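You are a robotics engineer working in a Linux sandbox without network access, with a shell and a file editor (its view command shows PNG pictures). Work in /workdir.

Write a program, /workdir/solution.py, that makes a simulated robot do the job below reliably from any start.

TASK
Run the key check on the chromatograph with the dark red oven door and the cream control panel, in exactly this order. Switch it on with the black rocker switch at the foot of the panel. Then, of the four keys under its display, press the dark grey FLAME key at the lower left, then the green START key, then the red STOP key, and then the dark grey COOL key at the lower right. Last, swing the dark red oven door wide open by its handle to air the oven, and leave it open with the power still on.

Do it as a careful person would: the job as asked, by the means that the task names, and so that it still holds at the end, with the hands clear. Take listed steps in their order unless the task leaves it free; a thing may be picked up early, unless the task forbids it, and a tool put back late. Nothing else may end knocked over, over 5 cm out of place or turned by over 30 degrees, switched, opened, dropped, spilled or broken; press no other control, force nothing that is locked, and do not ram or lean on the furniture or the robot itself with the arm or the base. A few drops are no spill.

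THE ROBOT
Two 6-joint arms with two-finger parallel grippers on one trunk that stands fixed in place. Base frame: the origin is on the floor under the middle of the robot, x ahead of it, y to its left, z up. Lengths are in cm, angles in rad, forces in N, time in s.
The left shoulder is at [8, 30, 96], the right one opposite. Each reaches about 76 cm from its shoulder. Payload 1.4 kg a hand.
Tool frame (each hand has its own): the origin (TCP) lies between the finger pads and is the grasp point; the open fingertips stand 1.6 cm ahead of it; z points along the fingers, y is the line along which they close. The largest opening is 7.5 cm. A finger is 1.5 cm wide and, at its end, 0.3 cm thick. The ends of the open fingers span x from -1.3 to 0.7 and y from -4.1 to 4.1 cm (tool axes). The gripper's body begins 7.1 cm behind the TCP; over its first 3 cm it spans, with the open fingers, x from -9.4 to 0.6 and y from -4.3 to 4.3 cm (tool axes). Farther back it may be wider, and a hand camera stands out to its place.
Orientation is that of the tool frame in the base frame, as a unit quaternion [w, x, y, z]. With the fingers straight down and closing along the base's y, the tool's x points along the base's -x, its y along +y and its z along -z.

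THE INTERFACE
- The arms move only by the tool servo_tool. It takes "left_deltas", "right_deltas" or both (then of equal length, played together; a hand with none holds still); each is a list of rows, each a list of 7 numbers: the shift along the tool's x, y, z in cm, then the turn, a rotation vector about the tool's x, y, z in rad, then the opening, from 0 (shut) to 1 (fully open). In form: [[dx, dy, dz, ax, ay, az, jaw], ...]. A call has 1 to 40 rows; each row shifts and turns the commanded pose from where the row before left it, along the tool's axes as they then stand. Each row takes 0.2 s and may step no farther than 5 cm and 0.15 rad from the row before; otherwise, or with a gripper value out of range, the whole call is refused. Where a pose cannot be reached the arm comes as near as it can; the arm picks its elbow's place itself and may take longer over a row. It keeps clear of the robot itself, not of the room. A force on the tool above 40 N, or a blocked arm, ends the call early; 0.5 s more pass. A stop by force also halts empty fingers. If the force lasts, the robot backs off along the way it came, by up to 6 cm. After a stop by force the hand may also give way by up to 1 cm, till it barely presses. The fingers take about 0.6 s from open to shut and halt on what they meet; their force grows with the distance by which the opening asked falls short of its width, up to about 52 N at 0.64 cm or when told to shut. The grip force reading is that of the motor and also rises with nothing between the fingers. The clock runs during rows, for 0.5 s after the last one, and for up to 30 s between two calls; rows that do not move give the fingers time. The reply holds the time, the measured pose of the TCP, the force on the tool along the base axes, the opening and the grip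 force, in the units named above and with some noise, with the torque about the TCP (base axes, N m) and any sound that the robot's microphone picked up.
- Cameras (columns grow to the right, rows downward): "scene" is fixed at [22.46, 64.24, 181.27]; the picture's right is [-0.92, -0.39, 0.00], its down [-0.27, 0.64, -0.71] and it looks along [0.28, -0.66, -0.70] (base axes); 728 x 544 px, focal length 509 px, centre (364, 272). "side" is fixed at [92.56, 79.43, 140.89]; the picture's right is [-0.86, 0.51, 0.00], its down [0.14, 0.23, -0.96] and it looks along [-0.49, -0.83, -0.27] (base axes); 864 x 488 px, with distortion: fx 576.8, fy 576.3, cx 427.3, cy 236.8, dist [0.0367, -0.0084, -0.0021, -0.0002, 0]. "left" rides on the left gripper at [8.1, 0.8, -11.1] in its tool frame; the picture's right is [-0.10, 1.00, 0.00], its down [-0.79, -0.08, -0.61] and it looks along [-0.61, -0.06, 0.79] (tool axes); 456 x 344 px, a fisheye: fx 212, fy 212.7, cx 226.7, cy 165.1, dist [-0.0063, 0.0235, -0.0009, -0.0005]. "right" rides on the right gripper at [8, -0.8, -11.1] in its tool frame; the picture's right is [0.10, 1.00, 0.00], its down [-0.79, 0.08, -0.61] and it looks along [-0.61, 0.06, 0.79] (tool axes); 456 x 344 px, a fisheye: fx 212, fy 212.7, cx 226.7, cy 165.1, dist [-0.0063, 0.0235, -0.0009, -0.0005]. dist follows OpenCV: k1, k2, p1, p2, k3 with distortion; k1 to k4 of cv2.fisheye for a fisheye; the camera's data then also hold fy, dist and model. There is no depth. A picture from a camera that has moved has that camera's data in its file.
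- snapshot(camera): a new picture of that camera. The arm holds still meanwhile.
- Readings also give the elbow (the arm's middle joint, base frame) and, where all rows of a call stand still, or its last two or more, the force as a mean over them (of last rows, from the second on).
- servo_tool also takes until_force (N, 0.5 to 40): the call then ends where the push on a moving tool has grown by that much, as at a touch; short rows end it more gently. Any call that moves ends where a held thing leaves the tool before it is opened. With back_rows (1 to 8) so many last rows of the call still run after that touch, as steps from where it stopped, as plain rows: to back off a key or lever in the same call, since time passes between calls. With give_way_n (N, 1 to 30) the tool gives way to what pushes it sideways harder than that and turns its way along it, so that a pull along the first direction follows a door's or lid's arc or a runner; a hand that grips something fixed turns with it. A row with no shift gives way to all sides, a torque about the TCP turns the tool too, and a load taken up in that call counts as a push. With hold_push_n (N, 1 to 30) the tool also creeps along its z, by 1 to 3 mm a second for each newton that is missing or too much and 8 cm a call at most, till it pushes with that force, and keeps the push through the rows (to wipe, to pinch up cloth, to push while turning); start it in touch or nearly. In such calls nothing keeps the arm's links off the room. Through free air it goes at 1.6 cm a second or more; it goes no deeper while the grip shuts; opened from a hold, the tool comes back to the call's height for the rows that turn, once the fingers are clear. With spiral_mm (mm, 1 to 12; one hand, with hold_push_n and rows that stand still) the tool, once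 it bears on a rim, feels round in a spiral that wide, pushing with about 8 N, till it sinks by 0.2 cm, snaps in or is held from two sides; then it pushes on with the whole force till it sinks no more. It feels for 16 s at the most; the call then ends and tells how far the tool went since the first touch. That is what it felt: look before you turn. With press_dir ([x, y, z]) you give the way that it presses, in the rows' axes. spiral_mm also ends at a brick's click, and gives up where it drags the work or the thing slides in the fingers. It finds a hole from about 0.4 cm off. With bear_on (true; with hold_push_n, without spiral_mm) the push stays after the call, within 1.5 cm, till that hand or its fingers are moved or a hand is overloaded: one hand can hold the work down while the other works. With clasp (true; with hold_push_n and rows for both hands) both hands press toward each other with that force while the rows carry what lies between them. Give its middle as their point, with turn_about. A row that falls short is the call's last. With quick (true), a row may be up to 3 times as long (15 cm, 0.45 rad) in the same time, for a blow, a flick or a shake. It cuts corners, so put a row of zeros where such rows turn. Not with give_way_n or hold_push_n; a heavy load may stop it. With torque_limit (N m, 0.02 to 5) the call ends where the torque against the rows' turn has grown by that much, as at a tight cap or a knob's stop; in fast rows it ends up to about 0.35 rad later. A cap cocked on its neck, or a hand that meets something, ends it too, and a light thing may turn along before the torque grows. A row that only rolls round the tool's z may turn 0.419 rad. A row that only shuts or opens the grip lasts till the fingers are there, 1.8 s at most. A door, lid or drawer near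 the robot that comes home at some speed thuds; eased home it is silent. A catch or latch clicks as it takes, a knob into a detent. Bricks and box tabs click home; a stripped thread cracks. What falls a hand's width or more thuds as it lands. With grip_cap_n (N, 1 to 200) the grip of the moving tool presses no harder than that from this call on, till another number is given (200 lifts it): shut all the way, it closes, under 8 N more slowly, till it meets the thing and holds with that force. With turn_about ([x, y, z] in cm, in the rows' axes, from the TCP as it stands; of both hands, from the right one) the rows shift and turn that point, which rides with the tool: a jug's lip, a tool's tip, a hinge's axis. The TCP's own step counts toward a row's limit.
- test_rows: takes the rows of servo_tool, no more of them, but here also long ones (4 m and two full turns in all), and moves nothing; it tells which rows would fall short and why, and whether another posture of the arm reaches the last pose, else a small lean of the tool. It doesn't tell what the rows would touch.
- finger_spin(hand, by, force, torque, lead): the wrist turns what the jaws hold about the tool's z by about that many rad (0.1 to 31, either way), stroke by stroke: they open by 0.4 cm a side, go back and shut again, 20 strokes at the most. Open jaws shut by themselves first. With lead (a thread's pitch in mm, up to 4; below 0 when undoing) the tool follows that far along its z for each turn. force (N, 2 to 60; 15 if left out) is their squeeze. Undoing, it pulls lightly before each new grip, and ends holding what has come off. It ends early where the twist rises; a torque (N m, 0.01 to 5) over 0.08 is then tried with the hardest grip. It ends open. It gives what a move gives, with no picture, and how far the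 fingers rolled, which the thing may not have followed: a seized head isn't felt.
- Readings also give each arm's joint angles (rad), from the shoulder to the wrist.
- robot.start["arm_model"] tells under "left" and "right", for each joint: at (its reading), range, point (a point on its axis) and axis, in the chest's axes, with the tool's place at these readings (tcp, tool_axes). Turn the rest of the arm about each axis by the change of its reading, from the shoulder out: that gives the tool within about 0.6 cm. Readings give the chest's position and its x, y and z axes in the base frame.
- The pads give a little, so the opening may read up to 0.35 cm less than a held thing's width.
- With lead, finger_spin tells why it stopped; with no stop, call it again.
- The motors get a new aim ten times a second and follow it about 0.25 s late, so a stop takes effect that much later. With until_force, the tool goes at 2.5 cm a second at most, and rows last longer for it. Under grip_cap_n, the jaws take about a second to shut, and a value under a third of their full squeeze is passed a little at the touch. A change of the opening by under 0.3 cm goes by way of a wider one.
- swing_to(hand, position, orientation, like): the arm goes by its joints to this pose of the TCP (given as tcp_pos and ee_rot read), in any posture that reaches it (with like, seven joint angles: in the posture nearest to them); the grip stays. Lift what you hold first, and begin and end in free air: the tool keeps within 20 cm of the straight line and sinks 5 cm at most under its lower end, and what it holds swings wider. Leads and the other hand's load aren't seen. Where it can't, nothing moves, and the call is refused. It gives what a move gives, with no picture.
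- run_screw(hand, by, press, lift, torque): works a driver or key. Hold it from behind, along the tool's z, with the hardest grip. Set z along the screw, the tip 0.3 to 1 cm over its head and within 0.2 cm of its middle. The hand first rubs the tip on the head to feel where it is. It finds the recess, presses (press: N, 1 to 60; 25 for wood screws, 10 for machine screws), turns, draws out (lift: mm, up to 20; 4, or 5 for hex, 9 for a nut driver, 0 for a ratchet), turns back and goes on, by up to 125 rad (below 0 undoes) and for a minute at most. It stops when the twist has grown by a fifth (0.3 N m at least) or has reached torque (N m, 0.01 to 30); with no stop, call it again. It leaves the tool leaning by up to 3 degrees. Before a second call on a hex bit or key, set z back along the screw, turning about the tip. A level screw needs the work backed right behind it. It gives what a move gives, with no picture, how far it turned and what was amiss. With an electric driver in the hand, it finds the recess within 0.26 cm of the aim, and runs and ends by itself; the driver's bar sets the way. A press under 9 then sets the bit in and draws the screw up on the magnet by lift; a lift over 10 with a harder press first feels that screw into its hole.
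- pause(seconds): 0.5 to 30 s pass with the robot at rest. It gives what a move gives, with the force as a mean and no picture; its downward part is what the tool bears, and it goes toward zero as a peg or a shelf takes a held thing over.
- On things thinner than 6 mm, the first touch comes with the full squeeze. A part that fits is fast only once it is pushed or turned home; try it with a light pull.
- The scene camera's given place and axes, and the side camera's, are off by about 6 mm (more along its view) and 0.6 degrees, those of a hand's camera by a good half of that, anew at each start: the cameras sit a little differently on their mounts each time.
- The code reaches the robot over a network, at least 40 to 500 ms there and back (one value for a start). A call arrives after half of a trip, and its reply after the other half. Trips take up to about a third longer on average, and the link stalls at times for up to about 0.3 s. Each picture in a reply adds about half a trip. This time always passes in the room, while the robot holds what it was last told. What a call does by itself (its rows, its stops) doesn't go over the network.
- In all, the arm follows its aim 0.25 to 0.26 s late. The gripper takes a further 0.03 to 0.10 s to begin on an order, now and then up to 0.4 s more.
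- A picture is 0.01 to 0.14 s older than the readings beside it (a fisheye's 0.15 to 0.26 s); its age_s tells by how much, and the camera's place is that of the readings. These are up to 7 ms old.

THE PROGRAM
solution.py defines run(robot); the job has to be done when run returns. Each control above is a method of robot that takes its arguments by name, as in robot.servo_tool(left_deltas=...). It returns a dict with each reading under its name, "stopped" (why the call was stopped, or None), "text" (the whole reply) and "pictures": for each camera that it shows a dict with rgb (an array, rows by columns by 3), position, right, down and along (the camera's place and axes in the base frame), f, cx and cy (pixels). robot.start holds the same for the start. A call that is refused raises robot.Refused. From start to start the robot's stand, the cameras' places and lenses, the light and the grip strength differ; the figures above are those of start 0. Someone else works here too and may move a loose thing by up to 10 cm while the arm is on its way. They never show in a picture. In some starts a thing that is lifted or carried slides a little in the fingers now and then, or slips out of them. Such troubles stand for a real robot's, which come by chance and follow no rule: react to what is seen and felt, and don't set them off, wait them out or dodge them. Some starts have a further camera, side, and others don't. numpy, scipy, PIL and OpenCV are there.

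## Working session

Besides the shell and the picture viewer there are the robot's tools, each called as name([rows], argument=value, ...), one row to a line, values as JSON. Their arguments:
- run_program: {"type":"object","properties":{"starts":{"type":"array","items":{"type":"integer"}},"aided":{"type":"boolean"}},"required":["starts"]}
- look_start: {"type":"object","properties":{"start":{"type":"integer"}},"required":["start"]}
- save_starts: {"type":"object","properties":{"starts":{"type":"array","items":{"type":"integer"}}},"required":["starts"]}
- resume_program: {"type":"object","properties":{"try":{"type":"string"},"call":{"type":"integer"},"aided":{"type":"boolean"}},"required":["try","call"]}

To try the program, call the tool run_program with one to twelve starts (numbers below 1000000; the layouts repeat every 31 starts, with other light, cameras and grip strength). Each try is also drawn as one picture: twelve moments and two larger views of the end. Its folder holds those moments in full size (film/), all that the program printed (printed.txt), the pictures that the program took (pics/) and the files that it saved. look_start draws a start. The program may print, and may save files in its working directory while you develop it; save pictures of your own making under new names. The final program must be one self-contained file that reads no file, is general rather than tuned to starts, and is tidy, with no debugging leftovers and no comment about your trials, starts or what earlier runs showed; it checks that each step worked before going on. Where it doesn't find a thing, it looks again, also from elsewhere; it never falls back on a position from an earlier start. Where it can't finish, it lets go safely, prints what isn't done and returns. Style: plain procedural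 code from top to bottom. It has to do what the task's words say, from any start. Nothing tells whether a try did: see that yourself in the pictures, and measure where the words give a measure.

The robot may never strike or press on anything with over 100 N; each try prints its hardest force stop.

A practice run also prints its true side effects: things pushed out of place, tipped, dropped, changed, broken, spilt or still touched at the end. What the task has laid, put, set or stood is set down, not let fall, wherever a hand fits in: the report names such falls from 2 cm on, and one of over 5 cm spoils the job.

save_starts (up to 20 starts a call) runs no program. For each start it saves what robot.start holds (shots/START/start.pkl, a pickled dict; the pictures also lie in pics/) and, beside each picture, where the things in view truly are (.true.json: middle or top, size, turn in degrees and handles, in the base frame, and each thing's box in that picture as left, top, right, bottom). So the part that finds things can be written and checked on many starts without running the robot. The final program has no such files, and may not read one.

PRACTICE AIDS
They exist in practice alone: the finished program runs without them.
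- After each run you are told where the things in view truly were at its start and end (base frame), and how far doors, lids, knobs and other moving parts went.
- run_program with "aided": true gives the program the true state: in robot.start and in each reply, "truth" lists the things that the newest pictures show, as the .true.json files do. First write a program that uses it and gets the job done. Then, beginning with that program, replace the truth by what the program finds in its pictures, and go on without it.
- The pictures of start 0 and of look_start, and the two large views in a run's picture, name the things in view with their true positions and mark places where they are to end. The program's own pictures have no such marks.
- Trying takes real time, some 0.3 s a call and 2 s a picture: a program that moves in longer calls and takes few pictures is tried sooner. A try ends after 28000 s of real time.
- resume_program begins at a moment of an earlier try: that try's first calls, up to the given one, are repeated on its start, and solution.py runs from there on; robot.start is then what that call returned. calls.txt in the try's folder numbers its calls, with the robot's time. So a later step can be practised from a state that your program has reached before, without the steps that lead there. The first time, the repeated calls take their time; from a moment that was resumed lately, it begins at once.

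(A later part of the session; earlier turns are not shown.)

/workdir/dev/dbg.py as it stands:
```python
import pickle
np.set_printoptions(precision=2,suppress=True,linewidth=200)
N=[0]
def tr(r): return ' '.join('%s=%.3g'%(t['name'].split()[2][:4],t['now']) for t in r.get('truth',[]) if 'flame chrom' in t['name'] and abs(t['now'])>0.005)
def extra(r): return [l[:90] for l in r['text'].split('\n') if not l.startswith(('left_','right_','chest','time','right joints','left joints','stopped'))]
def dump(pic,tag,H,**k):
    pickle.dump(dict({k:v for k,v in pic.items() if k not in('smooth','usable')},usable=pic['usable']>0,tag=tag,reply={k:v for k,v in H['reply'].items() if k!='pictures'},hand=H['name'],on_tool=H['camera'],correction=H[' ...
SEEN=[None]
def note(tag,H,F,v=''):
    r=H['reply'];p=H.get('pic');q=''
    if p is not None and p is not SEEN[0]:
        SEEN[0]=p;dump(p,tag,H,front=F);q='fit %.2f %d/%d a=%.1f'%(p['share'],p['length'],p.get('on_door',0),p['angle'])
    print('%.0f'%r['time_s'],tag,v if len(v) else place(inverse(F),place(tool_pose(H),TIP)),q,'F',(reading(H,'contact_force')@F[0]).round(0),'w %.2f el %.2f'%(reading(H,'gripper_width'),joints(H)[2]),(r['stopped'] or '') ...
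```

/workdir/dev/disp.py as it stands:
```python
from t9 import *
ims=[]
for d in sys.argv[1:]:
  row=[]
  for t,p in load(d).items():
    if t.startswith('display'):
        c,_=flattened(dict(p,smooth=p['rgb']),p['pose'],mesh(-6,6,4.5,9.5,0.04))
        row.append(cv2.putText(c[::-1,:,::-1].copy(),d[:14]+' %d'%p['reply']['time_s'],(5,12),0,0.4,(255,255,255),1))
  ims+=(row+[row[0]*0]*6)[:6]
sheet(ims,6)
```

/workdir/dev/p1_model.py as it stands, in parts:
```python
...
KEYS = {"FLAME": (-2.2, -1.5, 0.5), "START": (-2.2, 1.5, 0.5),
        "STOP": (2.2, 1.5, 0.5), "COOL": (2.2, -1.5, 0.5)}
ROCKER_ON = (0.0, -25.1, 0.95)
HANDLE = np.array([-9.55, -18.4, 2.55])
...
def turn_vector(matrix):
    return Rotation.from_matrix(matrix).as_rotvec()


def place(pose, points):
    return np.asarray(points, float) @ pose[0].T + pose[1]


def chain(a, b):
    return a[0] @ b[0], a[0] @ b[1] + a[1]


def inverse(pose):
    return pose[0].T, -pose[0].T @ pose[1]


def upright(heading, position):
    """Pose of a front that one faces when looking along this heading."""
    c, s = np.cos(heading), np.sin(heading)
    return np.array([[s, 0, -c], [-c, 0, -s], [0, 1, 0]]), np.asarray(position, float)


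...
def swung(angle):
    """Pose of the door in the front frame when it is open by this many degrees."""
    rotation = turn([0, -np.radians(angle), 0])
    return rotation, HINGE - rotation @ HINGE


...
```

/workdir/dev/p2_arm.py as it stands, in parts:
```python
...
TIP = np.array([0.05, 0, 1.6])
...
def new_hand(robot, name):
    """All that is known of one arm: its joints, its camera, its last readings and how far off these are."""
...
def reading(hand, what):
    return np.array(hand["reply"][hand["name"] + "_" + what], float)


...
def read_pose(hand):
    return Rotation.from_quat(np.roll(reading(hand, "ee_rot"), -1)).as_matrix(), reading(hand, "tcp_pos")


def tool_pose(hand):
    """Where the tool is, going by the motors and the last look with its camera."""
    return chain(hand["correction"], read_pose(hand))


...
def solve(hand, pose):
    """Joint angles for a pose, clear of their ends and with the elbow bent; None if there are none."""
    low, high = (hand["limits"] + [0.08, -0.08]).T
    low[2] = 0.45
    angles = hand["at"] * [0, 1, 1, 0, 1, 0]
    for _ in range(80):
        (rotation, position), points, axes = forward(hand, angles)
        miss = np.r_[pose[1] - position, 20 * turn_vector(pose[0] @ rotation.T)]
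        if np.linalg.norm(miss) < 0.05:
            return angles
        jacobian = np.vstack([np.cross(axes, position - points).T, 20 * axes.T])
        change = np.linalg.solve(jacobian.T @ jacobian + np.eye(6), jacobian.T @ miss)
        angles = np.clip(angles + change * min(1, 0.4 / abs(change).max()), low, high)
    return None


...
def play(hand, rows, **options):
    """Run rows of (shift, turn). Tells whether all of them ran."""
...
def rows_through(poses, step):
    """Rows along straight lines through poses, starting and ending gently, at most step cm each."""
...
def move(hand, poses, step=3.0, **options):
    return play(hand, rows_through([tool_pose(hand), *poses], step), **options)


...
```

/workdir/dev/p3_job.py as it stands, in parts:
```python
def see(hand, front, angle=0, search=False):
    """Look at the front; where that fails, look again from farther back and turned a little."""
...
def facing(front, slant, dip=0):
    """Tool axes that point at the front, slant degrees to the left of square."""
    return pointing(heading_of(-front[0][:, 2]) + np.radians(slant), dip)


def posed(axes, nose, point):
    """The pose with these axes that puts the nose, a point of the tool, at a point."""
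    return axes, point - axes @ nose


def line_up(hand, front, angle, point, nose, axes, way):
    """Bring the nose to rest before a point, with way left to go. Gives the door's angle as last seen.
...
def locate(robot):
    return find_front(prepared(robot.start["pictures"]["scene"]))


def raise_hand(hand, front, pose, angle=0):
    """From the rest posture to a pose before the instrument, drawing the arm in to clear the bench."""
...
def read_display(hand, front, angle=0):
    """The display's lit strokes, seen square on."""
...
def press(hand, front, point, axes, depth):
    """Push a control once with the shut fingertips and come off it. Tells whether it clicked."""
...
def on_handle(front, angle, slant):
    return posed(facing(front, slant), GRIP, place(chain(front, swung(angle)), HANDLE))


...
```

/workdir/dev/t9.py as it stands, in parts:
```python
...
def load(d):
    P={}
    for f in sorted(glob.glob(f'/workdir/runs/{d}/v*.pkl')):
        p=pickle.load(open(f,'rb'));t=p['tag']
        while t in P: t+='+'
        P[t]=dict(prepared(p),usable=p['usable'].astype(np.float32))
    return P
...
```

run_program(starts=[8,0,1,2], aided=true)

```text
start 8: the program ran to its end; ended at 355 s after 132 calls; force stops 0; side effects: none; picture: runs/013_start8/film.png
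truly, at the start (base frame, cm): flame chromatograph power switch middle [66.8, -21.6, 94.2], turned to -0.0 degrees (shut 0.0, open 20.0); flame chromatograph flame key middle [68.4, -20.2, 118.7], slid to -0.0 (shut 0.0, open 0.2); flame chromatograph start key middle [68.4, -20.2, 121.7], slid to -0.0 (shut 0.0, open 0.2); flame chromatograph stop key middle [65.3, -23.3, 121.7], slid to -0.0 (shut 0.0, open 0.2); flame chromatograph cool key middle [65.3, -23.3, 118.7], slid to -0.0 (shut 0.0, open 0.2); flame chromatograph oven door middle [87.6, -3.8, 110.6], turned to 0.0 degrees (shut 0.0, open 105.0); autosampler vial middle [67.0, -41.4, 89.7], turned -135.0 degrees; autosampler vial middle [66.8, -44.5, 89.7], turned -135.0 degrees; vial rack middle [70.0, -43.1, 88.5], turned -138.0 degrees; autosampler vial middle [71.6, -43.2, 89.7], turned -135.0 degrees; autosampler vial middle [71.4, -46.3, 89.7], turned -135.0 degrees; bench paper middle [71.9, -47.6, 87.5], its own corners [[69.7, -36.1, 87.5], [60.8, -44.2, 87.6], [74.1, -59.0, 87.5], [83.1, -51.0, 87.5]], 100% lying open; spares upper drawer middle [79.8, -31.9, 73.4], slid to 0.0 (shut 0.0, open 36.0)
truly, at the end (base frame, cm): flame chromatograph power switch middle [66.8, -21.6, 94.2], turned to -0.0 degrees (shut 0.0, open 20.0); flame chromatograph flame key middle [68.4, -20.2, 118.7], slid to -0.0 (shut 0.0, open 0.2); flame chromatograph start key middle [68.4, -20.2, 121.7], slid to -0.0 (shut 0.0, open 0.2); flame chromatograph stop key middle [65.3, -23.3, 121.7], slid to -0.0 (shut 0.0, open 0.2); flame chromatograph cool key middle [65.3, -23.3, 118.7], slid to -0.0 (shut 0.0, open 0.2); flame chromatograph oven door middle [87.6, -3.8, 110.6], turned to 0.0 degrees (shut 0.0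, open 105.0); autosampler vial middle [95.4, -22.0, 141.1], turned -135.0 degrees; autosampler vial middle [97.0, -20.4, 141.1], turned -135.0 degrees; autosampler vial middle [67.0, -41.4, 89.7], turned -135.0 degrees; autosampler vial middle [71.6, -43.2, 89.7], turned -135.0 degrees; vial rack middle [70.0, -43.1, 88.5], turned -138.0 degrees
truly, parts that move: flame chromatograph power switch turns from 0 (shut) to 20 (open) degrees: -0 at the start, -0 to -0 on the way, -0 at the end; flame chromatograph flame key slides from 0 (shut) to 2 (open) mm: -0 at the start, -0 to -0 on the way, -0 at the end; flame chromatograph start key slides from 0 (shut) to 2 (open) mm: -0 at the start, -0 to 2 on the way, -0 at the end; flame chromatograph stop key slides from 0 (shut) to 2 (open) mm: -0 at the start, -0 to -0 on the way, -0 at the end; flame chromatograph cool key slides from 0 (shut) to 2 (open) mm: -0 at the start, -0 to -0 on the way, -0 at the end; flame chromatograph oven door turns from 0 (shut) to 105 (open) degrees: 0 at the start, 0 to 0 on the way, 0 at the end; spares upper drawer slides from 0 (shut) to 360 (open) mm: 0 at the start, 0 to 0 on the way, 0 at the end
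25 1.3 fast 1/0 1/0 1/0 1/0 1/0 0.2 [11. -4. 10.] [-0.5   0.15 -0.21] el 1.11
25 1.3 eased 1/0 2/1 2/0 0/0 0/0  [ 4. -2.  3.] [-0.22  0.57  0.16] el 1.10
25 1.3 slow 0/0 0/0 0/0 0/0 0/0 0.01 [ 7. -2.  5.] [-0.24  0.52  0.15] el 1.11
25 0.9 fast 0/0 0/0 0/0 0/0 0/0  [ 5. -3.  4.] [-0.46  0.48  0.58] el 1.09
25 0.9 eased 0/0 0/0 0/0 0/0 0/0  [ 6. -3.  3.] [-0.75  0.35  0.68] el 1.08
14 1.1 fast 1/0 1/0 1/0 1/0 1/0 0.2 [ 9. -4.  8.] [-0.55  0.17 -0.22] el 0.90
14 1.1 eased 1/2 1/0 0/0 0/0 0/0  [ 6. -2.  2.] [-0.55  0.46  0.07] el 0.87

start 0: the program ran to its end; ended at 338 s after 131 calls; force stops 0; side effects: none; picture: runs/013_start0/film.png
truly, at the start (base frame, cm): flame chromatograph power switch middle [59.7, -21.6, 94.2], turned to -0.0 degrees (shut 0.0, open 20.0); flame chromatograph flame key middle [61.4, -20.2, 118.7], slid to -0.0 (shut 0.0, open 0.2); flame chromatograph start key middle [61.4, -20.2, 121.7], slid to -0.0 (shut 0.0, open 0.2); flame chromatograph stop key middle [58.2, -23.3, 121.7], slid to -0.0 (shut 0.0, open 0.2); flame chromatograph cool key middle [58.2, -23.3, 118.7], slid to -0.0 (shut 0.0, open 0.2); flame chromatograph oven door middle [80.6, -3.8, 110.6], turned to 0.0 degrees (shut 0.0, open 105.0); autosampler vial middle [59.9, -41.4, 89.7], turned -135.0 degrees; autosampler vial middle [59.7, -44.5, 89.7], turned -135.0 degrees; vial rack middle [62.9, -43.1, 88.5], turned -138.0 degrees; autosampler vial middle [64.5, -43.2, 89.7], turned -135.0 degrees; autosampler vial middle [62.7, -47.8, 89.7], turned -135.0 degrees; autosampler vial middle [64.3, -46.3, 89.7], turned -135.0 degrees; bench paper middle [64.8, -47.6, 87.5], its own corners [[62.6, -36.1, 87.5], [53.7, -44.2, 87.6], [67.1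, -59.0, 87.5], [76.0, -51.0, 87.5]], 100% lying open; autosampler vial middle [67.6, -43.4, 89.7], turned -135.0 degrees; spares upper drawer middle [72.8, -31.9, 73.4], slid to 0.0 (shut 0.0, open 36.0)
truly, at the end (base frame, cm): flame chromatograph power switch middle [59.7, -21.6, 94.2], turned to -0.0 degrees (shut 0.0, open 20.0); flame chromatograph flame key middle [61.4, -20.2, 118.7], slid to -0.0 (shut 0.0, open 0.2); flame chromatograph start key middle [61.4, -20.2, 121.7], slid to -0.0 (shut 0.0, open 0.2); flame chromatograph stop key middle [58.2, -23.3, 121.7], slid to -0.0 (shut 0.0, open 0.2); flame chromatograph cool key middle [58.2, -23.3, 118.7], slid to -0.0 (shut 0.0, open 0.2); flame chromatograph oven door middle [80.6, -3.8, 110.6], turned to 0.0 degrees (shut 0.0, open 105.0); autosampler vial middle [88.3, -22.0, 141.1], turned -135.0 degrees; autosampler vial middle [89.9, -20.4, 141.1], turned -135.0 degrees; vial rack middle [62.9, -43.1, 88.5], turned -138.0 degrees
truly, parts that move: flame chromatograph power switch turns from 0 (shut) to 20 (open) degrees: -0 at the start, -0 to -0 on the way, -0 at the end; flame chromatograph flame key slides from 0 (shut) to 2 (open) mm: -0 at the start, -0 to -0 on the way, -0 at the end; flame chromatograph start key slides from 0 (shut) to 2 (open) mm: -0 at the start, -0 to 2 on the way, -0 at the end; flame chromatograph stop key slides from 0 (shut) to 2 (open) mm: -0 at the start, -0 to -0 on the way, -0 at the end; flame chromatograph cool key slides from 0 (shut) to 2 (open) mm: -0 at the start, -0 to -0 on the way, -0 at the end; flame chromatograph oven door turns from 0 (shut) to 105 (open) degrees: 0 at the start, 0 to 0 on the way, 0 at the end; spares upper drawer slides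 from 0 (shut) to 360 (open) mm: 0 at the start, 0 to 0 on the way, 0 at the end
25 1.3 fast 2/0 1/0 1/0 1/0 1/0 0.2 [ 9. -4. 10.] [-0.25 -0.14 -0.21] el 1.60
25 1.3 eased 1/0 1/0 1/0 1/0 1/0 0.2 [ 9. -4. 12.] [-0.14 -0.51 -0.26] el 1.62
25 1.3 slow 1/0 1/0 1/0 1/0 1/0 0.2 [10. -3. 12.] [-0.25 -0.58 -0.27] el 1.62
25 0.9 fast 1/0 1/0 2/0 1/0 1/0 0.2 [ 4. -0.  7.] [-0.28 -0.71 -0.26] el 1.62
25 0.9 eased 1/0 1/0 1/0 2/0 2/0 0.2 [ 7. -3.  9.] [-0.47 -0.94 -0.28] el 1.62
14 1.1 fast 1/0 1/0 1/0 1/0 1/0 0.2 [ 8. -4.  8.] [-0.46  0.02 -0.19] el 1.45
14 1.1 eased 1/0 1/0 1/0 1/0 1/0 0.2 [ 6. -2.  8.] [-0.55  0.   -0.19] el 1.44

start 1: the program ran to its end; ended at 331 s after 128 calls; force stops 0; side effects: none; picture: runs/013_start1/film.png
truly, at the start (base frame, cm): flame chromatograph power switch middle [59.7, -14.6, 94.2], turned to -0.0 degrees (shut 0.0, open 20.0); flame chromatograph flame key middle [61.4, -13.1, 118.7], slid to -0.0 (shut 0.0, open 0.2); flame chromatograph start key middle [61.4, -13.1, 121.7], slid to -0.0 (shut 0.0, open 0.2); flame chromatograph stop key middle [58.2, -16.2, 121.7], slid to -0.0 (shut 0.0, open 0.2); flame chromatograph cool key middle [58.2, -16.2, 118.7], slid to -0.0 (shut 0.0, open 0.2); flame chromatograph oven door middle [80.6, 3.3, 110.6], turned to 0.0 degrees (shut 0.0, open 105.0); autosampler vial middle [59.9, -34.3, 89.7], turned -135.0 degrees; autosampler vial middle [59.7, -37.5, 89.7], turned -135.0 degrees; vial rack middle [62.9, -36.1, 88.5], turned -138.0 degrees; autosampler vial middle [62.7, -40.7, 89.7], turned -135.0 degrees; autosampler vial middle [64.3, -39.2, 89.7], turned -135.0 degrees; bench paper middle [64.8, -40.5, 87.5], its own corners [[62.6, -29.1, 87.5],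 [53.7, -37.1, 87.6], [67.1, -52.0, 87.5], [76.0, -43.9, 87.5]], 100% lying open; mouse mat middle [35.1, -72.6, 87.6], turned -135.0 degrees
truly, at the end (base frame, cm): flame chromatograph power switch middle [59.7, -14.6, 94.2], turned to -0.0 degrees (shut 0.0, open 20.0); flame chromatograph flame key middle [61.4, -13.1, 118.7], slid to -0.0 (shut 0.0, open 0.2); flame chromatograph start key middle [61.4, -13.1, 121.7], slid to -0.0 (shut 0.0, open 0.2); flame chromatograph stop key middle [58.2, -16.2, 121.7], slid to -0.0 (shut 0.0, open 0.2); flame chromatograph cool key middle [58.2, -16.2, 118.7], slid to -0.0 (shut 0.0, open 0.2); flame chromatograph oven door middle [80.6, 3.3, 110.6], turned to 0.0 degrees (shut 0.0, open 105.0); autosampler vial middle [88.3, -15.0, 141.1], turned -135.0 degrees; autosampler vial middle [89.9, -13.3, 141.1], turned -135.0 degrees; autosampler vial middle [59.9, -34.3, 89.7], turned -135.0 degrees; autosampler vial middle [59.7, -37.5, 89.7], turned -135.0 degrees; vial rack middle [62.9, -36.1, 88.5], turned -138.0 degrees; autosampler vial middle [64.3, -39.2, 89.7], turned -135.0 degrees
truly, parts that move: flame chromatograph power switch turns from 0 (shut) to 20 (open) degrees: -0 at the start, -0 to -0 on the way, -0 at the end; flame chromatograph flame key slides from 0 (shut) to 2 (open) mm: -0 at the start, -0 to -0 on the way, -0 at the end; flame chromatograph start key slides from 0 (shut) to 2 (open) mm: -0 at the start, -0 to 2 on the way, -0 at the end; flame chromatograph stop key slides from 0 (shut) to 2 (open) mm: -0 at the start, -0 to -0 on the way, -0 at the end; flame chromatograph cool key slides from 0 (shut) to 2 (open) mm: -0 at the start, -0 to -0 on the way, -0 at the end; flame chromatograph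 oven door turns from 0 (shut) to 105 (open) degrees: 0 at the start, 0 to 0 on the way, 0 at the end; spares upper drawer slides from 0 (shut) to 360 (open) mm: 0 at the start, 0 to 0 on the way, 0 at the end
25 1.3 fast 1/0 1/0 1/0 1/0 1/0 0.2 [ 6. -2.  7.] [-0.46 -0.64 -0.22] el 1.41
25 1.3 eased 1/0 1/0 1/0 1/0 1/0 0.2 [ 6. -3.  8.] [-0.46 -1.09 -0.34] el 1.42
25 1.3 slow 1/0 1/0 1/0 1/0 1/0 0.2 [ 9. -4.  8.] [-0.41 -1.11 -0.34] el 1.44
25 0.9 fast 1/0 1/0 1/0 1/0 1/0 0.2 [ 7. -4.  6.] [-0.41 -1.18 -0.3 ] el 1.43
25 0.9 eased 1/0 1/0 2/0 1/0 1/0 0.2 [ 6. -3.  5.] [-0.58 -1.44 -0.33] el 1.43
14 1.1 fast 1/0 1/0 1/0 1/0 1/0 0.2 [ 6. -3.  4.] [-0.49 -0.53 -0.19] el 1.22
14 1.1 eased 1/0 1/0 1/0 1/0 1/0 0.2 [ 5. -2.  5.] [-0.61 -0.65 -0.21] el 1.20

start 2: the program ran to its end; ended at 353 s after 133 calls; force stops 0; side effects: none; picture: runs/013_start2/film.png
truly, at the start (base frame, cm): flame chromatograph power switch middle [63.2, -18.1, 94.2], turned to -0.0 degrees (shut 0.0, open 20.0); flame chromatograph flame key middle [64.9, -16.7, 118.7], slid to -0.0 (shut 0.0, open 0.2); flame chromatograph start key middle [64.9, -16.7, 121.7], slid to -0.0 (shut 0.0, open 0.2); flame chromatograph stop key middle [61.8, -19.8, 121.7], slid to -0.0 (shut 0.0, open 0.2); flame chromatograph cool key middle [61.8, -19.8, 118.7], slid to -0.0 (shut 0.0, open 0.2); flame chromatograph oven door middle [84.1, -0.3, 110.6], turned to 0.0 degrees (shut 0.0, open 105.0); autosampler vial middle [63.4, -37.9, 89.7], turned -135.0 degrees; autosampler vial middle [63.3, -41.0, 89.7], turned -135.0 degrees; vial rack middle [66.5, -39.6, 88.5], turned -138.0 degrees; autosampler vial middle [66.2, -44.3, 89.7], turned -135.0 degrees; autosampler vial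 middle [67.9, -42.8, 89.7], turned -135.0 degrees; bench paper middle [68.4, -44.1, 87.5], its own corners [[66.1, -32.6, 87.5], [57.2, -40.6, 87.6], [70.6, -55.5, 87.5], [79.5, -47.5, 87.5]], 100% lying open; spares upper drawer middle [76.3, -28.4, 73.4], slid to 0.0 (shut 0.0, open 36.0)
truly, at the end (base frame, cm): flame chromatograph power switch middle [63.2, -18.1, 94.2], turned to -0.0 degrees (shut 0.0, open 20.0); flame chromatograph flame key middle [64.9, -16.7, 118.7], slid to -0.0 (shut 0.0, open 0.2); flame chromatograph start key middle [64.9, -16.7, 121.7], slid to -0.0 (shut 0.0, open 0.2); flame chromatograph stop key middle [61.8, -19.8, 121.7], slid to -0.0 (shut 0.0, open 0.2); flame chromatograph cool key middle [61.8, -19.8, 118.7], slid to -0.0 (shut 0.0, open 0.2); flame chromatograph oven door middle [84.1, -0.3, 110.6], turned to 0.0 degrees (shut 0.0, open 105.0); autosampler vial middle [91.8, -18.5, 141.1], turned -135.0 degrees; autosampler vial middle [93.4, -16.9, 141.1], turned -135.0 degrees; autosampler vial middle [63.4, -37.9, 89.7], turned -135.0 degrees; autosampler vial middle [63.3, -41.0, 89.7], turned -135.0 degrees; vial rack middle [66.5, -39.6, 88.5], turned -138.0 degrees; autosampler vial middle [67.9, -42.8, 89.7], turned -135.0 degrees; autosampler vial middle [66.2, -44.3, 89.7], turned -135.0 degrees
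truly, parts that move: flame chromatograph power switch turns from 0 (shut) to 20 (open) degrees: -0 at the start, -0 to -0 on the way, -0 at the end; flame chromatograph flame key slides from 0 (shut) to 2 (open) mm: -0 at the start, -0 to -0 on the way, -0 at the end; flame chromatograph start key slides from 0 (shut) to 2 (open) mm: -0 at the start, -0 to 2 on the way, -0 at the end; flame chromatograph stop key slides from 0 (shut) to 2 (open) mm: -0 at the start, -0 to -0 on the way, -0 at the end; flame chromatograph cool key slides from 0 (shut) to 2 (open) mm: -0 at the start, -0 to -0 on the way, -0 at the end; flame chromatograph oven door turns from 0 (shut) to 105 (open) degrees: 0 at the start, 0 to 0 on the way, 0 at the end; spares upper drawer slides from 0 (shut) to 360 (open) mm: 0 at the start, 0 to 0 on the way, 0 at the end
25 1.3 fast 1/0 1/0 1/0 2/0 1/0 0.2 [ 9. -3.  9.] [-0.42  0.15 -0.09] el 1.27
25 1.3 eased 1/0 1/0 1/0 2/0 1/0 0.2 [12. -5. 10.] [-0.5  -0.07 -0.13] el 1.28
25 1.3 slow 1/0 2/0 2/0 1/0 2/0 0.2 [ 8. -4.  9.] [-0.53 -0.08 -0.1 ] el 1.29
25 0.9 fast 2/0 1/0 2/0 1/0 1/0 0.2 [ 8. -3.  8.] [-0.46 -0.26 -0.05] el 1.29
25 0.9 eased 1/0 1/0 2/0 1/0 1/0 0.2 [ 7. -3.  7.] [-0.67 -0.58 -0.05] el 1.29
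14 1.1 fast 1/0 2/0 1/0 1/0 1/0 0.2 [ 9. -4.  8.] [-0.43 -0.38 -0.1 ] el 1.08
14 1.1 eased 1/0 1/0 1/0 1/0 1/0 0.2 [ 6. -1.  6.] [-0.51 -0.37 -0.11] el 1.08
```

```bash
cd /workdir/dev; cat > e7.py <<'E'
def run(robot):
    right = new_hand(robot, "right")
    front = locate(robot)
    right["jaw"] = 0
    raise_hand(right, front, posed(facing(front, 22, 10), TIP, place(front, (0, -14, 12))))
    keep=note
    globals()['note']=lambda *a:None
    if abs(front[1][0]-60)<2 and front[1][1]<-19:
        press(right, front, ROCKER_ON, facing(front, 18, 15), 1.3)
        for k in ('FLAME','FLAME','FLAME','COOL','COOL','START'):
            press(right, front, KEYS[k], facing(front, 20, -10), 1.3);read_display(right,front);dump(right['pic'],'display',right)
    move(right, [posed(facing(front, 25, -10), TIP, place(front, (0, 0, 7.5)))]);see(right,front)
    name='START';key=place(front,KEYS[name])
    for slant,skew,step in ((25,-30,0.2),(14,-30,0.2),(14,0,0.2),(14,-15,0.2),(14,-30,0.1),(14,-30,0.4)):
        axes=facing(front,slant,-10);d=facing(front,skew)[:,2];out=[];sl=[]
        line_up(right, front, 0, KEYS[name], TIP, axes, 2*d)
        for k in range(6):
            if k:
                a=posed(axes,TIP,key-4*d);play(right,np.vstack([rows_through([tool_pose(right),a],2),rows_through([a,posed(axes,TIP,key-2*d)],0.8)]))
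            R,p=tool_pose(right);way=(key-place((R,p),TIP))@d+1.3;u=np.r_[R.T@d,0,0,0];m=place((R,p),TIP)+d*(way-1.3)-key
            n=int(way/step);play(right,np.tile(u*way/n,(n,1)),until_force=25);r=right['reply']
            F=reading(right,'contact_force')@front[0];sl.append((place(tool_pose(right),TIP)-key-m)@front[0]);kk=tr(r)[-3:]
            play(right,np.tile(np.r_[R.T@front[0][:,2]*2.3,0,0,0],(2,1)))
            out.append('%d/%d'%(r['text'].count('click'),right['reply']['text'].count('click')))
        print(slant,skew,step,*out,kk,F.round(0),np.mean(sl,0),m@front[0])
E
cat p1_model.py p2_arm.py p3_job.py dbg.py e7.py > ../solution.py
```

```text
(no output)
```

run_program(starts=[8,0,2], aided=true)

```text
start 8: the program ran to its end; ended at 392 s after 166 calls; force stops 0; side effects: none; picture: runs/014_start8/film.png
truly, at the start (base frame, cm): flame chromatograph power switch middle [66.8, -21.6, 94.2], turned to -0.0 degrees (shut 0.0, open 20.0); flame chromatograph flame key middle [68.4, -20.2, 118.7], slid to -0.0 (shut 0.0, open 0.2); flame chromatograph start key middle [68.4, -20.2, 121.7], slid to -0.0 (shut 0.0, open 0.2); flame chromatograph stop key middle [65.3, -23.3, 121.7], slid to -0.0 (shut 0.0, open 0.2); flame chromatograph cool key middle [65.3, -23.3, 118.7], slid to -0.0 (shut 0.0, open 0.2); flame chromatograph oven door middle [87.6, -3.8, 110.6], turned to 0.0 degrees (shut 0.0, open 105.0); autosampler vial middle [67.0, -41.4, 89.7], turned -135.0 degrees; autosampler vial middle [66.8, -44.5, 89.7], turned -135.0 degrees; vial rack middle [70.0, -43.1, 88.5], turned -138.0 degrees; autosampler vial middle [71.6, -43.2, 89.7], turned -135.0 degrees; autosampler vial middle [71.4, -46.3, 89.7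], turned -135.0 degrees; bench paper middle [71.9, -47.6, 87.5], its own corners [[69.7, -36.1, 87.5], [60.8, -44.2, 87.6], [74.1, -59.0, 87.5], [83.1, -51.0, 87.5]], 100% lying open; spares upper drawer middle [79.8, -31.9, 73.4], slid to 0.0 (shut 0.0, open 36.0)
truly, at the end (base frame, cm): flame chromatograph power switch middle [66.8, -21.6, 94.2], turned to -0.0 degrees (shut 0.0, open 20.0); flame chromatograph flame key middle [68.4, -20.2, 118.7], slid to -0.0 (shut 0.0, open 0.2); flame chromatograph start key middle [68.4, -20.2, 121.7], slid to -0.0 (shut 0.0, open 0.2); flame chromatograph stop key middle [65.3, -23.3, 121.7], slid to -0.0 (shut 0.0, open 0.2); flame chromatograph cool key middle [65.3, -23.3, 118.7], slid to -0.0 (shut 0.0, open 0.2); flame chromatograph oven door middle [87.6, -3.8, 110.6], turned to 0.0 degrees (shut 0.0, open 105.0); autosampler vial middle [95.4, -22.0, 141.1], turned -135.0 degrees; autosampler vial middle [97.0, -20.4, 141.1], turned -135.0 degrees; autosampler vial middle [67.0, -41.4, 89.7], turned -135.0 degrees; autosampler vial middle [71.6, -43.2, 89.7], turned -135.0 degrees; vial rack middle [70.0, -43.1, 88.5], turned -138.0 degrees; autosampler vial middle [71.4, -46.3, 89.7], turned -135.0 degrees
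truly, parts that move: flame chromatograph power switch turns from 0 (shut) to 20 (open) degrees: -0 at the start, -0 to -0 on the way, -0 at the end; flame chromatograph flame key slides from 0 (shut) to 2 (open) mm: -0 at the start, -0 to -0 on the way, -0 at the end; flame chromatograph start key slides from 0 (shut) to 2 (open) mm: -0 at the start, -0 to 2 on the way, -0 at the end; flame chromatograph stop key slides from 0 (shut) to 2 (open) mm: -0 at the start, -0 to -0 on the way, -0 at the end; flame chromatograph cool key slides from 0 (shut) to 2 (open) mm: -0 at the start, -0 to -0 on the way, -0 at the end; flame chromatograph oven door turns from 0 (shut) to 105 (open) degrees: 0 at the start, 0 to 0 on the way, 0 at the end; spares upper drawer slides from 0 (shut) to 360 (open) mm: 0 at the start, 0 to 0 on the way, 0 at the end
25 -30 0.2 1/0 1/0 1/0 1/0 1/0 1/0 0.2 [-3.  1.  1.] [-0.2  -0.37 -0.34] [0.54 0.96 0.31]
14 -30 0.2 1/0 1/0 1/0 1/0 1/0 1/0 0.2 [-6.  0.  1.] [-0.23 -0.58 -0.37] [0.56 1.29 0.33]
14 0 0.2 1/0 0/0 1/0 0/0 1/1 0/0  [10. -3.  8.] [-0.11  0.17 -0.41] [0.73 1.51 0.  ]
14 -15 0.2 1/0 0/0 0/0 0/0 1/0 0/0  [ 7. -4.  7.] [ 0.1   0.06 -0.6 ] [1.16 2.3  0.31]
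14 -30 0.1 1/0 1/0 1/0 1/0 1/0 1/0 0.2 [-5.  0.  1.] [-0.14 -0.4  -0.37] [0.57 1.17 0.33]
14 -30 0.4 1/0 1/0 1/0 1/0 1/0 1/0 0.2 [ 1. -2.  4.] [-0.19 -0.4  -0.35] [0.48 0.92 0.28]

start 0: the program ran to its end; ended at 499 s after 254 calls; force stops 0; side effects: none; picture: runs/014_start0/film.png
truly, at the start (base frame, cm): flame chromatograph power switch middle [59.7, -21.6, 94.2], turned to -0.0 degrees (shut 0.0, open 20.0); flame chromatograph flame key middle [61.4, -20.2, 118.7], slid to -0.0 (shut 0.0, open 0.2); flame chromatograph start key middle [61.4, -20.2, 121.7], slid to -0.0 (shut 0.0, open 0.2); flame chromatograph stop key middle [58.2, -23.3, 121.7], slid to -0.0 (shut 0.0, open 0.2); flame chromatograph cool key middle [58.2, -23.3, 118.7], slid to -0.0 (shut 0.0, open 0.2); flame chromatograph oven door middle [80.6, -3.8, 110.6], turned to 0.0 degrees (shut 0.0, open 105.0); autosampler vial middle [59.9, -41.4, 89.7], turned -135.0 degrees; autosampler vial middle [59.7, -44.5, 89.7], turned -135.0 degrees; vial rack middle [62.9, -43.1, 88.5], turned -138.0 degrees; autosampler vial middle [64.5, -43.2, 89.7], turned -135.0 degrees; autosampler vial middle [62.7, -47.8, 89.7], turned -135.0 degrees; autosampler vial middle [64.3, -46.3, 89.7], turned -135.0 degrees; bench paper middle [64.8, -47.6, 87.5], its own corners [[62.6, -36.1, 87.5], [53.7, -44.2, 87.6], [67.1, -59.0, 87.5], [76.0, -51.0, 87.5]], 100% lying open; autosampler vial middle [67.6, -43.4, 89.7], turned -135.0 degrees; spares upper drawer middle [72.8, -31.9, 73.4], slid to 0.0 (shut 0.0, open 36.0)
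truly, at the end (base frame, cm): flame chromatograph power switch middle [59.7, -21.6, 94.4], turned to 20.0 degrees (shut 0.0, open 20.0); flame chromatograph flame key middle [61.4, -20.2, 118.7], slid to -0.0 (shut 0.0, open 0.2); flame chromatograph start key middle [61.4, -20.2, 121.7], slid to -0.0 (shut 0.0, open 0.2); flame chromatograph stop key middle [58.2, -23.3, 121.7], slid to -0.0 (shut 0.0, open 0.2); flame chromatograph cool key middle [58.2, -23.3, 118.7], slid to -0.0 (shut 0.0, open 0.2); flame chromatograph oven door middle [80.6, -3.8, 110.6], turned to 0.0 degrees (shut 0.0, open 105.0); autosampler vial middle [88.3, -22.0, 141.1], turned -135.0 degrees; autosampler vial middle [89.9, -20.4, 141.1], turned -135.0 degrees; vial rack middle [62.9, -43.1, 88.5], turned -138.0 degrees
truly, parts that move: flame chromatograph power switch turns from 0 (shut) to 20 (open) degrees: -0 at the start, -0 to 20 on the way, 20 at the end; flame chromatograph flame key slides from 0 (shut) to 2 (open) mm: -0 at the start, -0 to 2 on the way, -0 at the end; flame chromatograph start key slides from 0 (shut) to 2 (open) mm: -0 at the start, -0 to 2 on the way, -0 at the end; flame chromatograph stop key slides from 0 (shut) to 2 (open) mm: -0 at the start, -0 to -0 on the way, -0 at the end; flame chromatograph cool key slides from 0 (shut) to 2 (open) mm: -0 at the start, -0 to 2 on the way, -0 at the end; flame chromatograph oven door turns from 0 (shut) to 105 (open) degrees: 0 at the start, 0 to 0 on the way, 0 at the end; spares upper drawer slides from 0 (shut) to 360 (open) mm: 0 at the start, 0 to 0 on the way, 0 at the end; spares lower drawer slides from 0 (shut) to 360 (open) mm: 0 at the start, 0 to 0 on the way, 0 at the end
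25 -30 0.2 1/0 1/0 1/0 1/0 1/0 1/0 0.2 [-3. -0.  3.] [-0.25 -0.31 -0.25] [0.3  0.19 0.17]
14 -30 0.2 1/0 1/0 1/0 1/0 1/0 1/0 0.2 [-5.  0.  2.] [-0.12 -0.17 -0.27] [0.32 0.41 0.19]
14 0 0.2 1/0 1/0 1/0 1/0 1/0 1/0 0.2 [ 9. -4. 10.] [ 0.09  0.33 -0.23] [ 0.45  0.6  -0.  ]
14 -15 0.2 1/0 1/0 1/0 1/0 1/0 1/0 0.2 [ 4. -4.  8.] [-0.02  0.07 -0.31] [0.46 0.41 0.12]
14 -30 0.1 1/0 1/0 1/0 1/0 1/0 1/0 0.2 [-3.  1.  4.] [-0.06 -0.09 -0.27] [0.26 0.64 0.15]
14 -30 0.4 1/0 1/0 1/0 1/0 1/0 1/0 0.2 [-5.  1.  3.] [-0.15 -0.04 -0.27] [0.14 0.24 0.08]

start 2: the program ran to its end; ended at 391 s after 172 calls; force stops 0; side effects: none; picture: runs/014_start2/film.png
truly, at the start (base frame, cm): flame chromatograph power switch middle [63.2, -18.1, 94.2], turned to -0.0 degrees (shut 0.0, open 20.0); flame chromatograph flame key middle [64.9, -16.7, 118.7], slid to -0.0 (shut 0.0, open 0.2); flame chromatograph start key middle [64.9, -16.7, 121.7], slid to -0.0 (shut 0.0, open 0.2); flame chromatograph stop key middle [61.8, -19.8, 121.7], slid to -0.0 (shut 0.0, open 0.2); flame chromatograph cool key middle [61.8, -19.8, 118.7], slid to -0.0 (shut 0.0, open 0.2); flame chromatograph oven door middle [84.1, -0.3, 110.6], turned to 0.0 degrees (shut 0.0, open 105.0); autosampler vial middle [63.4, -37.9, 89.7], turned -135.0 degrees; autosampler vial middle [63.3, -41.0, 89.7], turned -135.0 degrees; vial rack middle [66.5, -39.6, 88.5], turned -138.0 degrees; autosampler vial middle [66.2, -44.3, 89.7], turned -135.0 degrees; autosampler vial middle [67.9, -42.8, 89.7], turned -135.0 degrees; bench paper middle [68.4, -44.1, 87.5], its own corners [[66.1, -32.6, 87.5], [57.2, -40.6, 87.6], [70.6, -55.5, 87.5], [79.5, -47.5, 87.5]], 100% lying open; spares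 upper drawer middle [76.3, -28.4, 73.4], slid to 0.0 (shut 0.0, open 36.0)
truly, at the end (base frame, cm): flame chromatograph power switch middle [63.2, -18.1, 94.2], turned to -0.0 degrees (shut 0.0, open 20.0); flame chromatograph flame key middle [64.9, -16.7, 118.7], slid to -0.0 (shut 0.0, open 0.2); flame chromatograph start key middle [64.9, -16.7, 121.7], slid to -0.0 (shut 0.0, open 0.2); flame chromatograph stop key middle [61.8, -19.8, 121.7], slid to -0.0 (shut 0.0, open 0.2); flame chromatograph cool key middle [61.8, -19.8, 118.7], slid to -0.0 (shut 0.0, open 0.2); flame chromatograph oven door middle [84.1, -0.3, 110.6], turned to 0.0 degrees (shut 0.0, open 105.0); autosampler vial middle [91.8, -18.5, 141.1], turned -135.0 degrees; autosampler vial middle [93.4, -16.9, 141.1], turned -135.0 degrees; autosampler vial middle [63.4, -37.9, 89.7], turned -135.0 degrees; autosampler vial middle [63.3, -41.0, 89.7], turned -135.0 degrees; vial rack middle [66.5, -39.6, 88.5], turned -138.0 degrees; autosampler vial middle [67.9, -42.8, 89.7], turned -135.0 degrees; autosampler vial middle [66.2, -44.3, 89.7], turned -135.0 degrees
truly, parts that move: flame chromatograph power switch turns from 0 (shut) to 20 (open) degrees: -0 at the start, -0 to -0 on the way, -0 at the end; flame chromatograph flame key slides from 0 (shut) to 2 (open) mm: -0 at the start, -0 to -0 on the way, -0 at the end; flame chromatograph start key slides from 0 (shut) to 2 (open) mm: -0 at the start, -0 to 2 on the way, -0 at the end; flame chromatograph stop key slides from 0 (shut) to 2 (open) mm: -0 at the start, -0 to -0 on the way, -0 at the end; flame chromatograph cool key slides from 0 (shut) to 2 (open) mm: -0 at the start, -0 to -0 on the way, -0 at the end; flame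 chromatograph oven door turns from 0 (shut) to 105 (open) degrees: 0 at the start, 0 to 0 on the way, 0 at the end; spares upper drawer slides from 0 (shut) to 360 (open) mm: 0 at the start, 0 to 0 on the way, 0 at the end
25 -30 0.2 1/0 1/0 1/0 1/0 1/0 1/0 0.2 [-6.  1.  1.] [-0.25 -0.26 -0.16] [0.24 0.38 0.14]
14 -30 0.2 1/0 1/0 1/0 1/0 1/0 1/0 0.2 [-6.  1.  2.] [-0.06  0.04 -0.18] [ 0.09 -0.11  0.05]
14 0 0.2 1/0 1/0 1/0 0/0 1/0 0/0  [ 9. -4.  7.] [ 0.13  0.33 -0.22] [ 0.49  0.87 -0.  ]
14 -15 0.2 1/0 1/0 1/0 1/0 1/0 1/0 0.2 [ 4. -2.  6.] [-0.05 -0.11 -0.26] [0.71 0.63 0.19]
14 -30 0.1 1/0 1/0 1/0 1/0 1/0 1/0 0.2 [-7.  1.  2.] [-0.04 -0.02 -0.2 ] [0.22 0.1  0.13]
14 -30 0.4 1/0 1/0 1/0 1/0 1/0 1/0 0.2 [-9.  3.  1.] [-0.08 -0.   -0.19] [0.2  0.18 0.12]
```

```bash
cd /workdir/dev; python disp.py 014_start0
```

```text
(no output)
```

View /tmp/a.png

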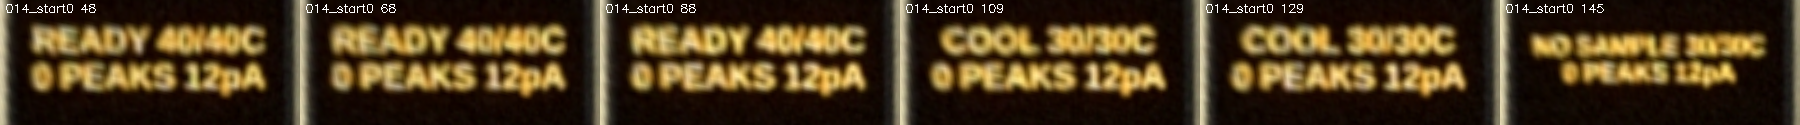

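```bash
cd /workdir/dev; python - <<'E'
from t9 import *
P=load('011_start8');ks=list(P);c=P[ks[-3]]['correction'];F=P['end']['front']
for k in ks[-3:]:
    p=P[k];H=dict(reply=p['reply'],name='left')
    T=chain(c,read_pose(H));print(k[:8],place(inverse(F),place(T,TIP)),np.degrees(turn_vector(p['correction'][0])),p['reply']['left_joint angles'],p['reply']['left_tcp_pos'],p['reply']['time_s'],T[0][:,2])
E
tail -14 ../runs/011_start8/calls.txt
cat > t14.py <<'E'
from t9 import *
exec(open('p3_job.py').read())
class Rb: pass
for st,off in (('A',(0,0)),('B',(0,7.07)),('C',(3.54,3.54)),('D',(7.07,0))):
    r=Rb();r.start=pickle.load(open('../shots/0/start.pkl','rb'));L=new_hand(r,'left');R=new_hand(r,'right')
    front=upright(np.radians(-45),(60+off[0],-21.9+off[1],120.2))
    print(st)
    for rel in (95,100,105):
        print('  rel',rel,[(a,(lambda q:q is not None and round(float(q[2]),2))(solve(L,on_handle(front,a,rel-a)))) for a in range(82,104,2)])
    print('  keys',[solve(R,posed(facing(front,20,-10),TIP,place(front,k)))[2].round(2) for k in KEYS.values()],'handle',[solve(R,on_handle(front,a,22)) for a in (0,22)])
E
python t14.py | sed 's/np.float64//g'
```

```text
line_up+ [-12.46 -18.28  17.99] [-1.75 -0.5  -0.35] [0.517, 0.635, 0.0, 1.637, -0.679, 1.691, -0.03] [62.72, 0.23, 101.1] 171.3 [ 0.92 -0.39 -0.  ]
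end [-49.85 -19.21  37.13] [-0.43 -0.44  1.08] [-0.347, 1.335, 0.0, 0.29, 0.017, 0.59, -0.079] [75.56, 40.63, 101.31] 197.9 [ 0.8  -0.6  -0.01]
let go [-49.19 -19.27  45.08] [-1.26 -0.55  0.97] [-0.466, 0.96, 0.0, 1.004, -0.297, 0.496, -0.094] [69.42, 45.71, 101.47] 206.0 [ 0.81 -0.58 -0.02]
104 186.3 s servo_tool
105 189.4 s servo_tool
106 192.6 s servo_tool
107 195.4 s servo_tool
108 196.6 s pause
109 197.9 s pause
110 198.1 s snapshot
111 200.5 s servo_tool
112 202.2 s servo_tool
113 204.8 s servo_tool
114 206.0 s pause
115 206.3 s snapshot
116 206.7 s snapshot
117 207.1 s snapshot
A
  rel 95 [(82, 1.65), (84, 1.55), (86, 1.45), (88, 1.32), (90, 1.18), (92, 1.01), (94, 0.8), (96, False), (98, False), (100, False), (102, False)]
  rel 100 [(82, 1.72), (84, 1.62), (86, 1.52), (88, 1.41), (90, 1.29), (92, 1.14), (94, 0.96), (96, 0.74), (98, False), (100, False), (102, False)]
  rel 105 [(82, 1.77), (84, 1.69), (86, 1.59), (88, 1.49), (90, 1.37), (92, 1.24), (94, 1.09), (96, 0.91), (98, 0.64), (100, False), (102, False)]
  keys [(1.63), (1.52), (1.71), (1.82)] handle [array([ 0.5 ,  0.68,  1.55, -0.66,  2.47, -0.  ]), array([ 0.79,  0.75,  1.43, -0.61,  2.76, -0.  ])]
B
  rel 95 [(82, 1.48), (84, 1.36), (86, 1.22), (88, 1.06), (90, 0.87), (92, 0.56), (94, False), (96, False), (98, False), (100, False), (102, False)]
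  rel 100 [(82, 1.56), (84, 1.45), (86, 1.32), (88, 1.18), (90, 1.02), (92, 0.8), (94, False), (96, False), (98, False), (100, False), (102, False)]
  rel 105 [(82, 1.63), (84, 1.52), (86, 1.41), (88, 1.29), (90, 1.14), (92, 0.96), (94, 0.73), (96, False), (98, False), (100, False), (102, False)]
  keys [(1.45), (1.33), (1.57), (1.67)] handle [array([ 0.61,  0.83,  1.3 , -0.55,  2.59, -0.  ]), array([ 0.88,  0.98,  1.02, -0.42,  2.85, -0.  ])]
C
  rel 95 [(82, 1.36), (84, 1.24), (86, 1.09), (88, 0.9), (90, 0.64), (92, False), (94, False), (96, False), (98, False), (100, False), (102, False)]
  rel 100 [(82, 1.44), (84, 1.33), (86, 1.2), (88, 1.04), (90, 0.84), (92, 0.53), (94, False), (96, False), (98, False), (100, False), (102, False)]
  rel 105 [(82, 1.51), (84, 1.41), (86, 1.29), (88, 1.15), (90, 0.99), (92, 0.77), (94, False), (96, False), (98, False), (100, False), (102, False)]
  keys [(1.36), (1.24), (1.49), (1.6)] handle [array([ 0.52,  0.87,  1.21, -0.51,  2.49, -0.  ]), array([ 0.79,  0.96,  1.04, -0.43,  2.76, -0.  ])]
D
  rel 95 [(82, 1.2), (84, 1.06), (86, 0.88), (88, 0.63), (90, False), (92, False), (94, False), (96, False), (98, False), (100, False), (102, False)]
  rel 100 [(82, 1.29), (84, 1.16), (86, 1.01), (88, 0.82), (90, 0.51), (92, False), (94, False), (96, False), (98, False), (100, False), (102, False)]
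  rel 105 [(82, 1.36), (84, 1.24), (86, 1.11), (88, 0.96), (90, 0.74), (92, False), (94, False), (96, False), (98, False), (100, False), (102, False)]
  keys [(1.24), (1.11), (1.38), (1.49)] handle [array([ 0.43,  0.94,  1.08, -0.45,  2.41, -0.  ]), array([ 0.7 ,  0.98,  1.02, -0.42,  2.67, -0.  ])]
```

```bash
cd /workdir/dev; cat > t15.py <<'E'
from t9 import *
exec(open('p3_job.py').read())
src=open('p2_arm.py').read().replace('low[2] = 0.45','low[2] = ELB');exec(src)
class Rb: pass
r=Rb();r.start=pickle.load(open('../shots/0/start.pkl','rb'));L=new_hand(r,'left')
front=upright(np.radians(-45),(67.07,-21.9,120.2))
def best(rel,dip,b,dy=0):
    lo,hi=70,105
    for _ in range(8):
        a=(lo+hi)/2;q=solve(L,posed(facing(front,rel-a,dip),np.array([0,0,b]),place(chain(front,swung(a)),HANDLE+[0,dy,0])))
        if q is None: hi=a
        else: lo=a
    return round(lo,1)
for ELB in (0.45,0.25):
  for rel,b in ((98,0.5),(103,0.5),(103,0.9),(107,0.9)):
    print(ELB,rel,b,[best(rel,d,b) for d in (-30,-20,-10,0,10,20,30)],best(rel,0,b,-2.5),best(rel,10,b,-2.5))
E
python t15.py
```

```text
0.45 98 0.5 [88.0, 89.6, 90.4, 89.6, 87.1, 83.3, 78.3] 90.1 87.9
0.45 103 0.5 [89.7, 91.2, 91.9, 91.1, 88.5, 84.8, 79.6] 91.5 89.3
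0.45 103 0.9 [89.8, 91.5, 92.1, 91.3, 88.7, 85.0, 79.8] 91.7 89.6
0.45 107 0.9 [91.1, 92.7, 93.2, 92.4, 89.8, 86.0, 80.8] 92.8 90.6
0.25 98 0.5 [88.3, 90.0, 90.6, 90.0, 87.5, 83.7, 78.8] 90.5 88.2
0.25 103 0.5 [90.0, 91.6, 92.1, 91.3, 88.9, 85.2, 80.0] 91.9 89.7
0.25 103 0.9 [90.2, 91.7, 92.4, 91.6, 89.1, 85.3, 80.3] 92.1 90.0
0.25 107 0.9 [91.5, 93.0, 93.7, 92.7, 90.2, 86.4, 81.2] 93.2 91.1
```

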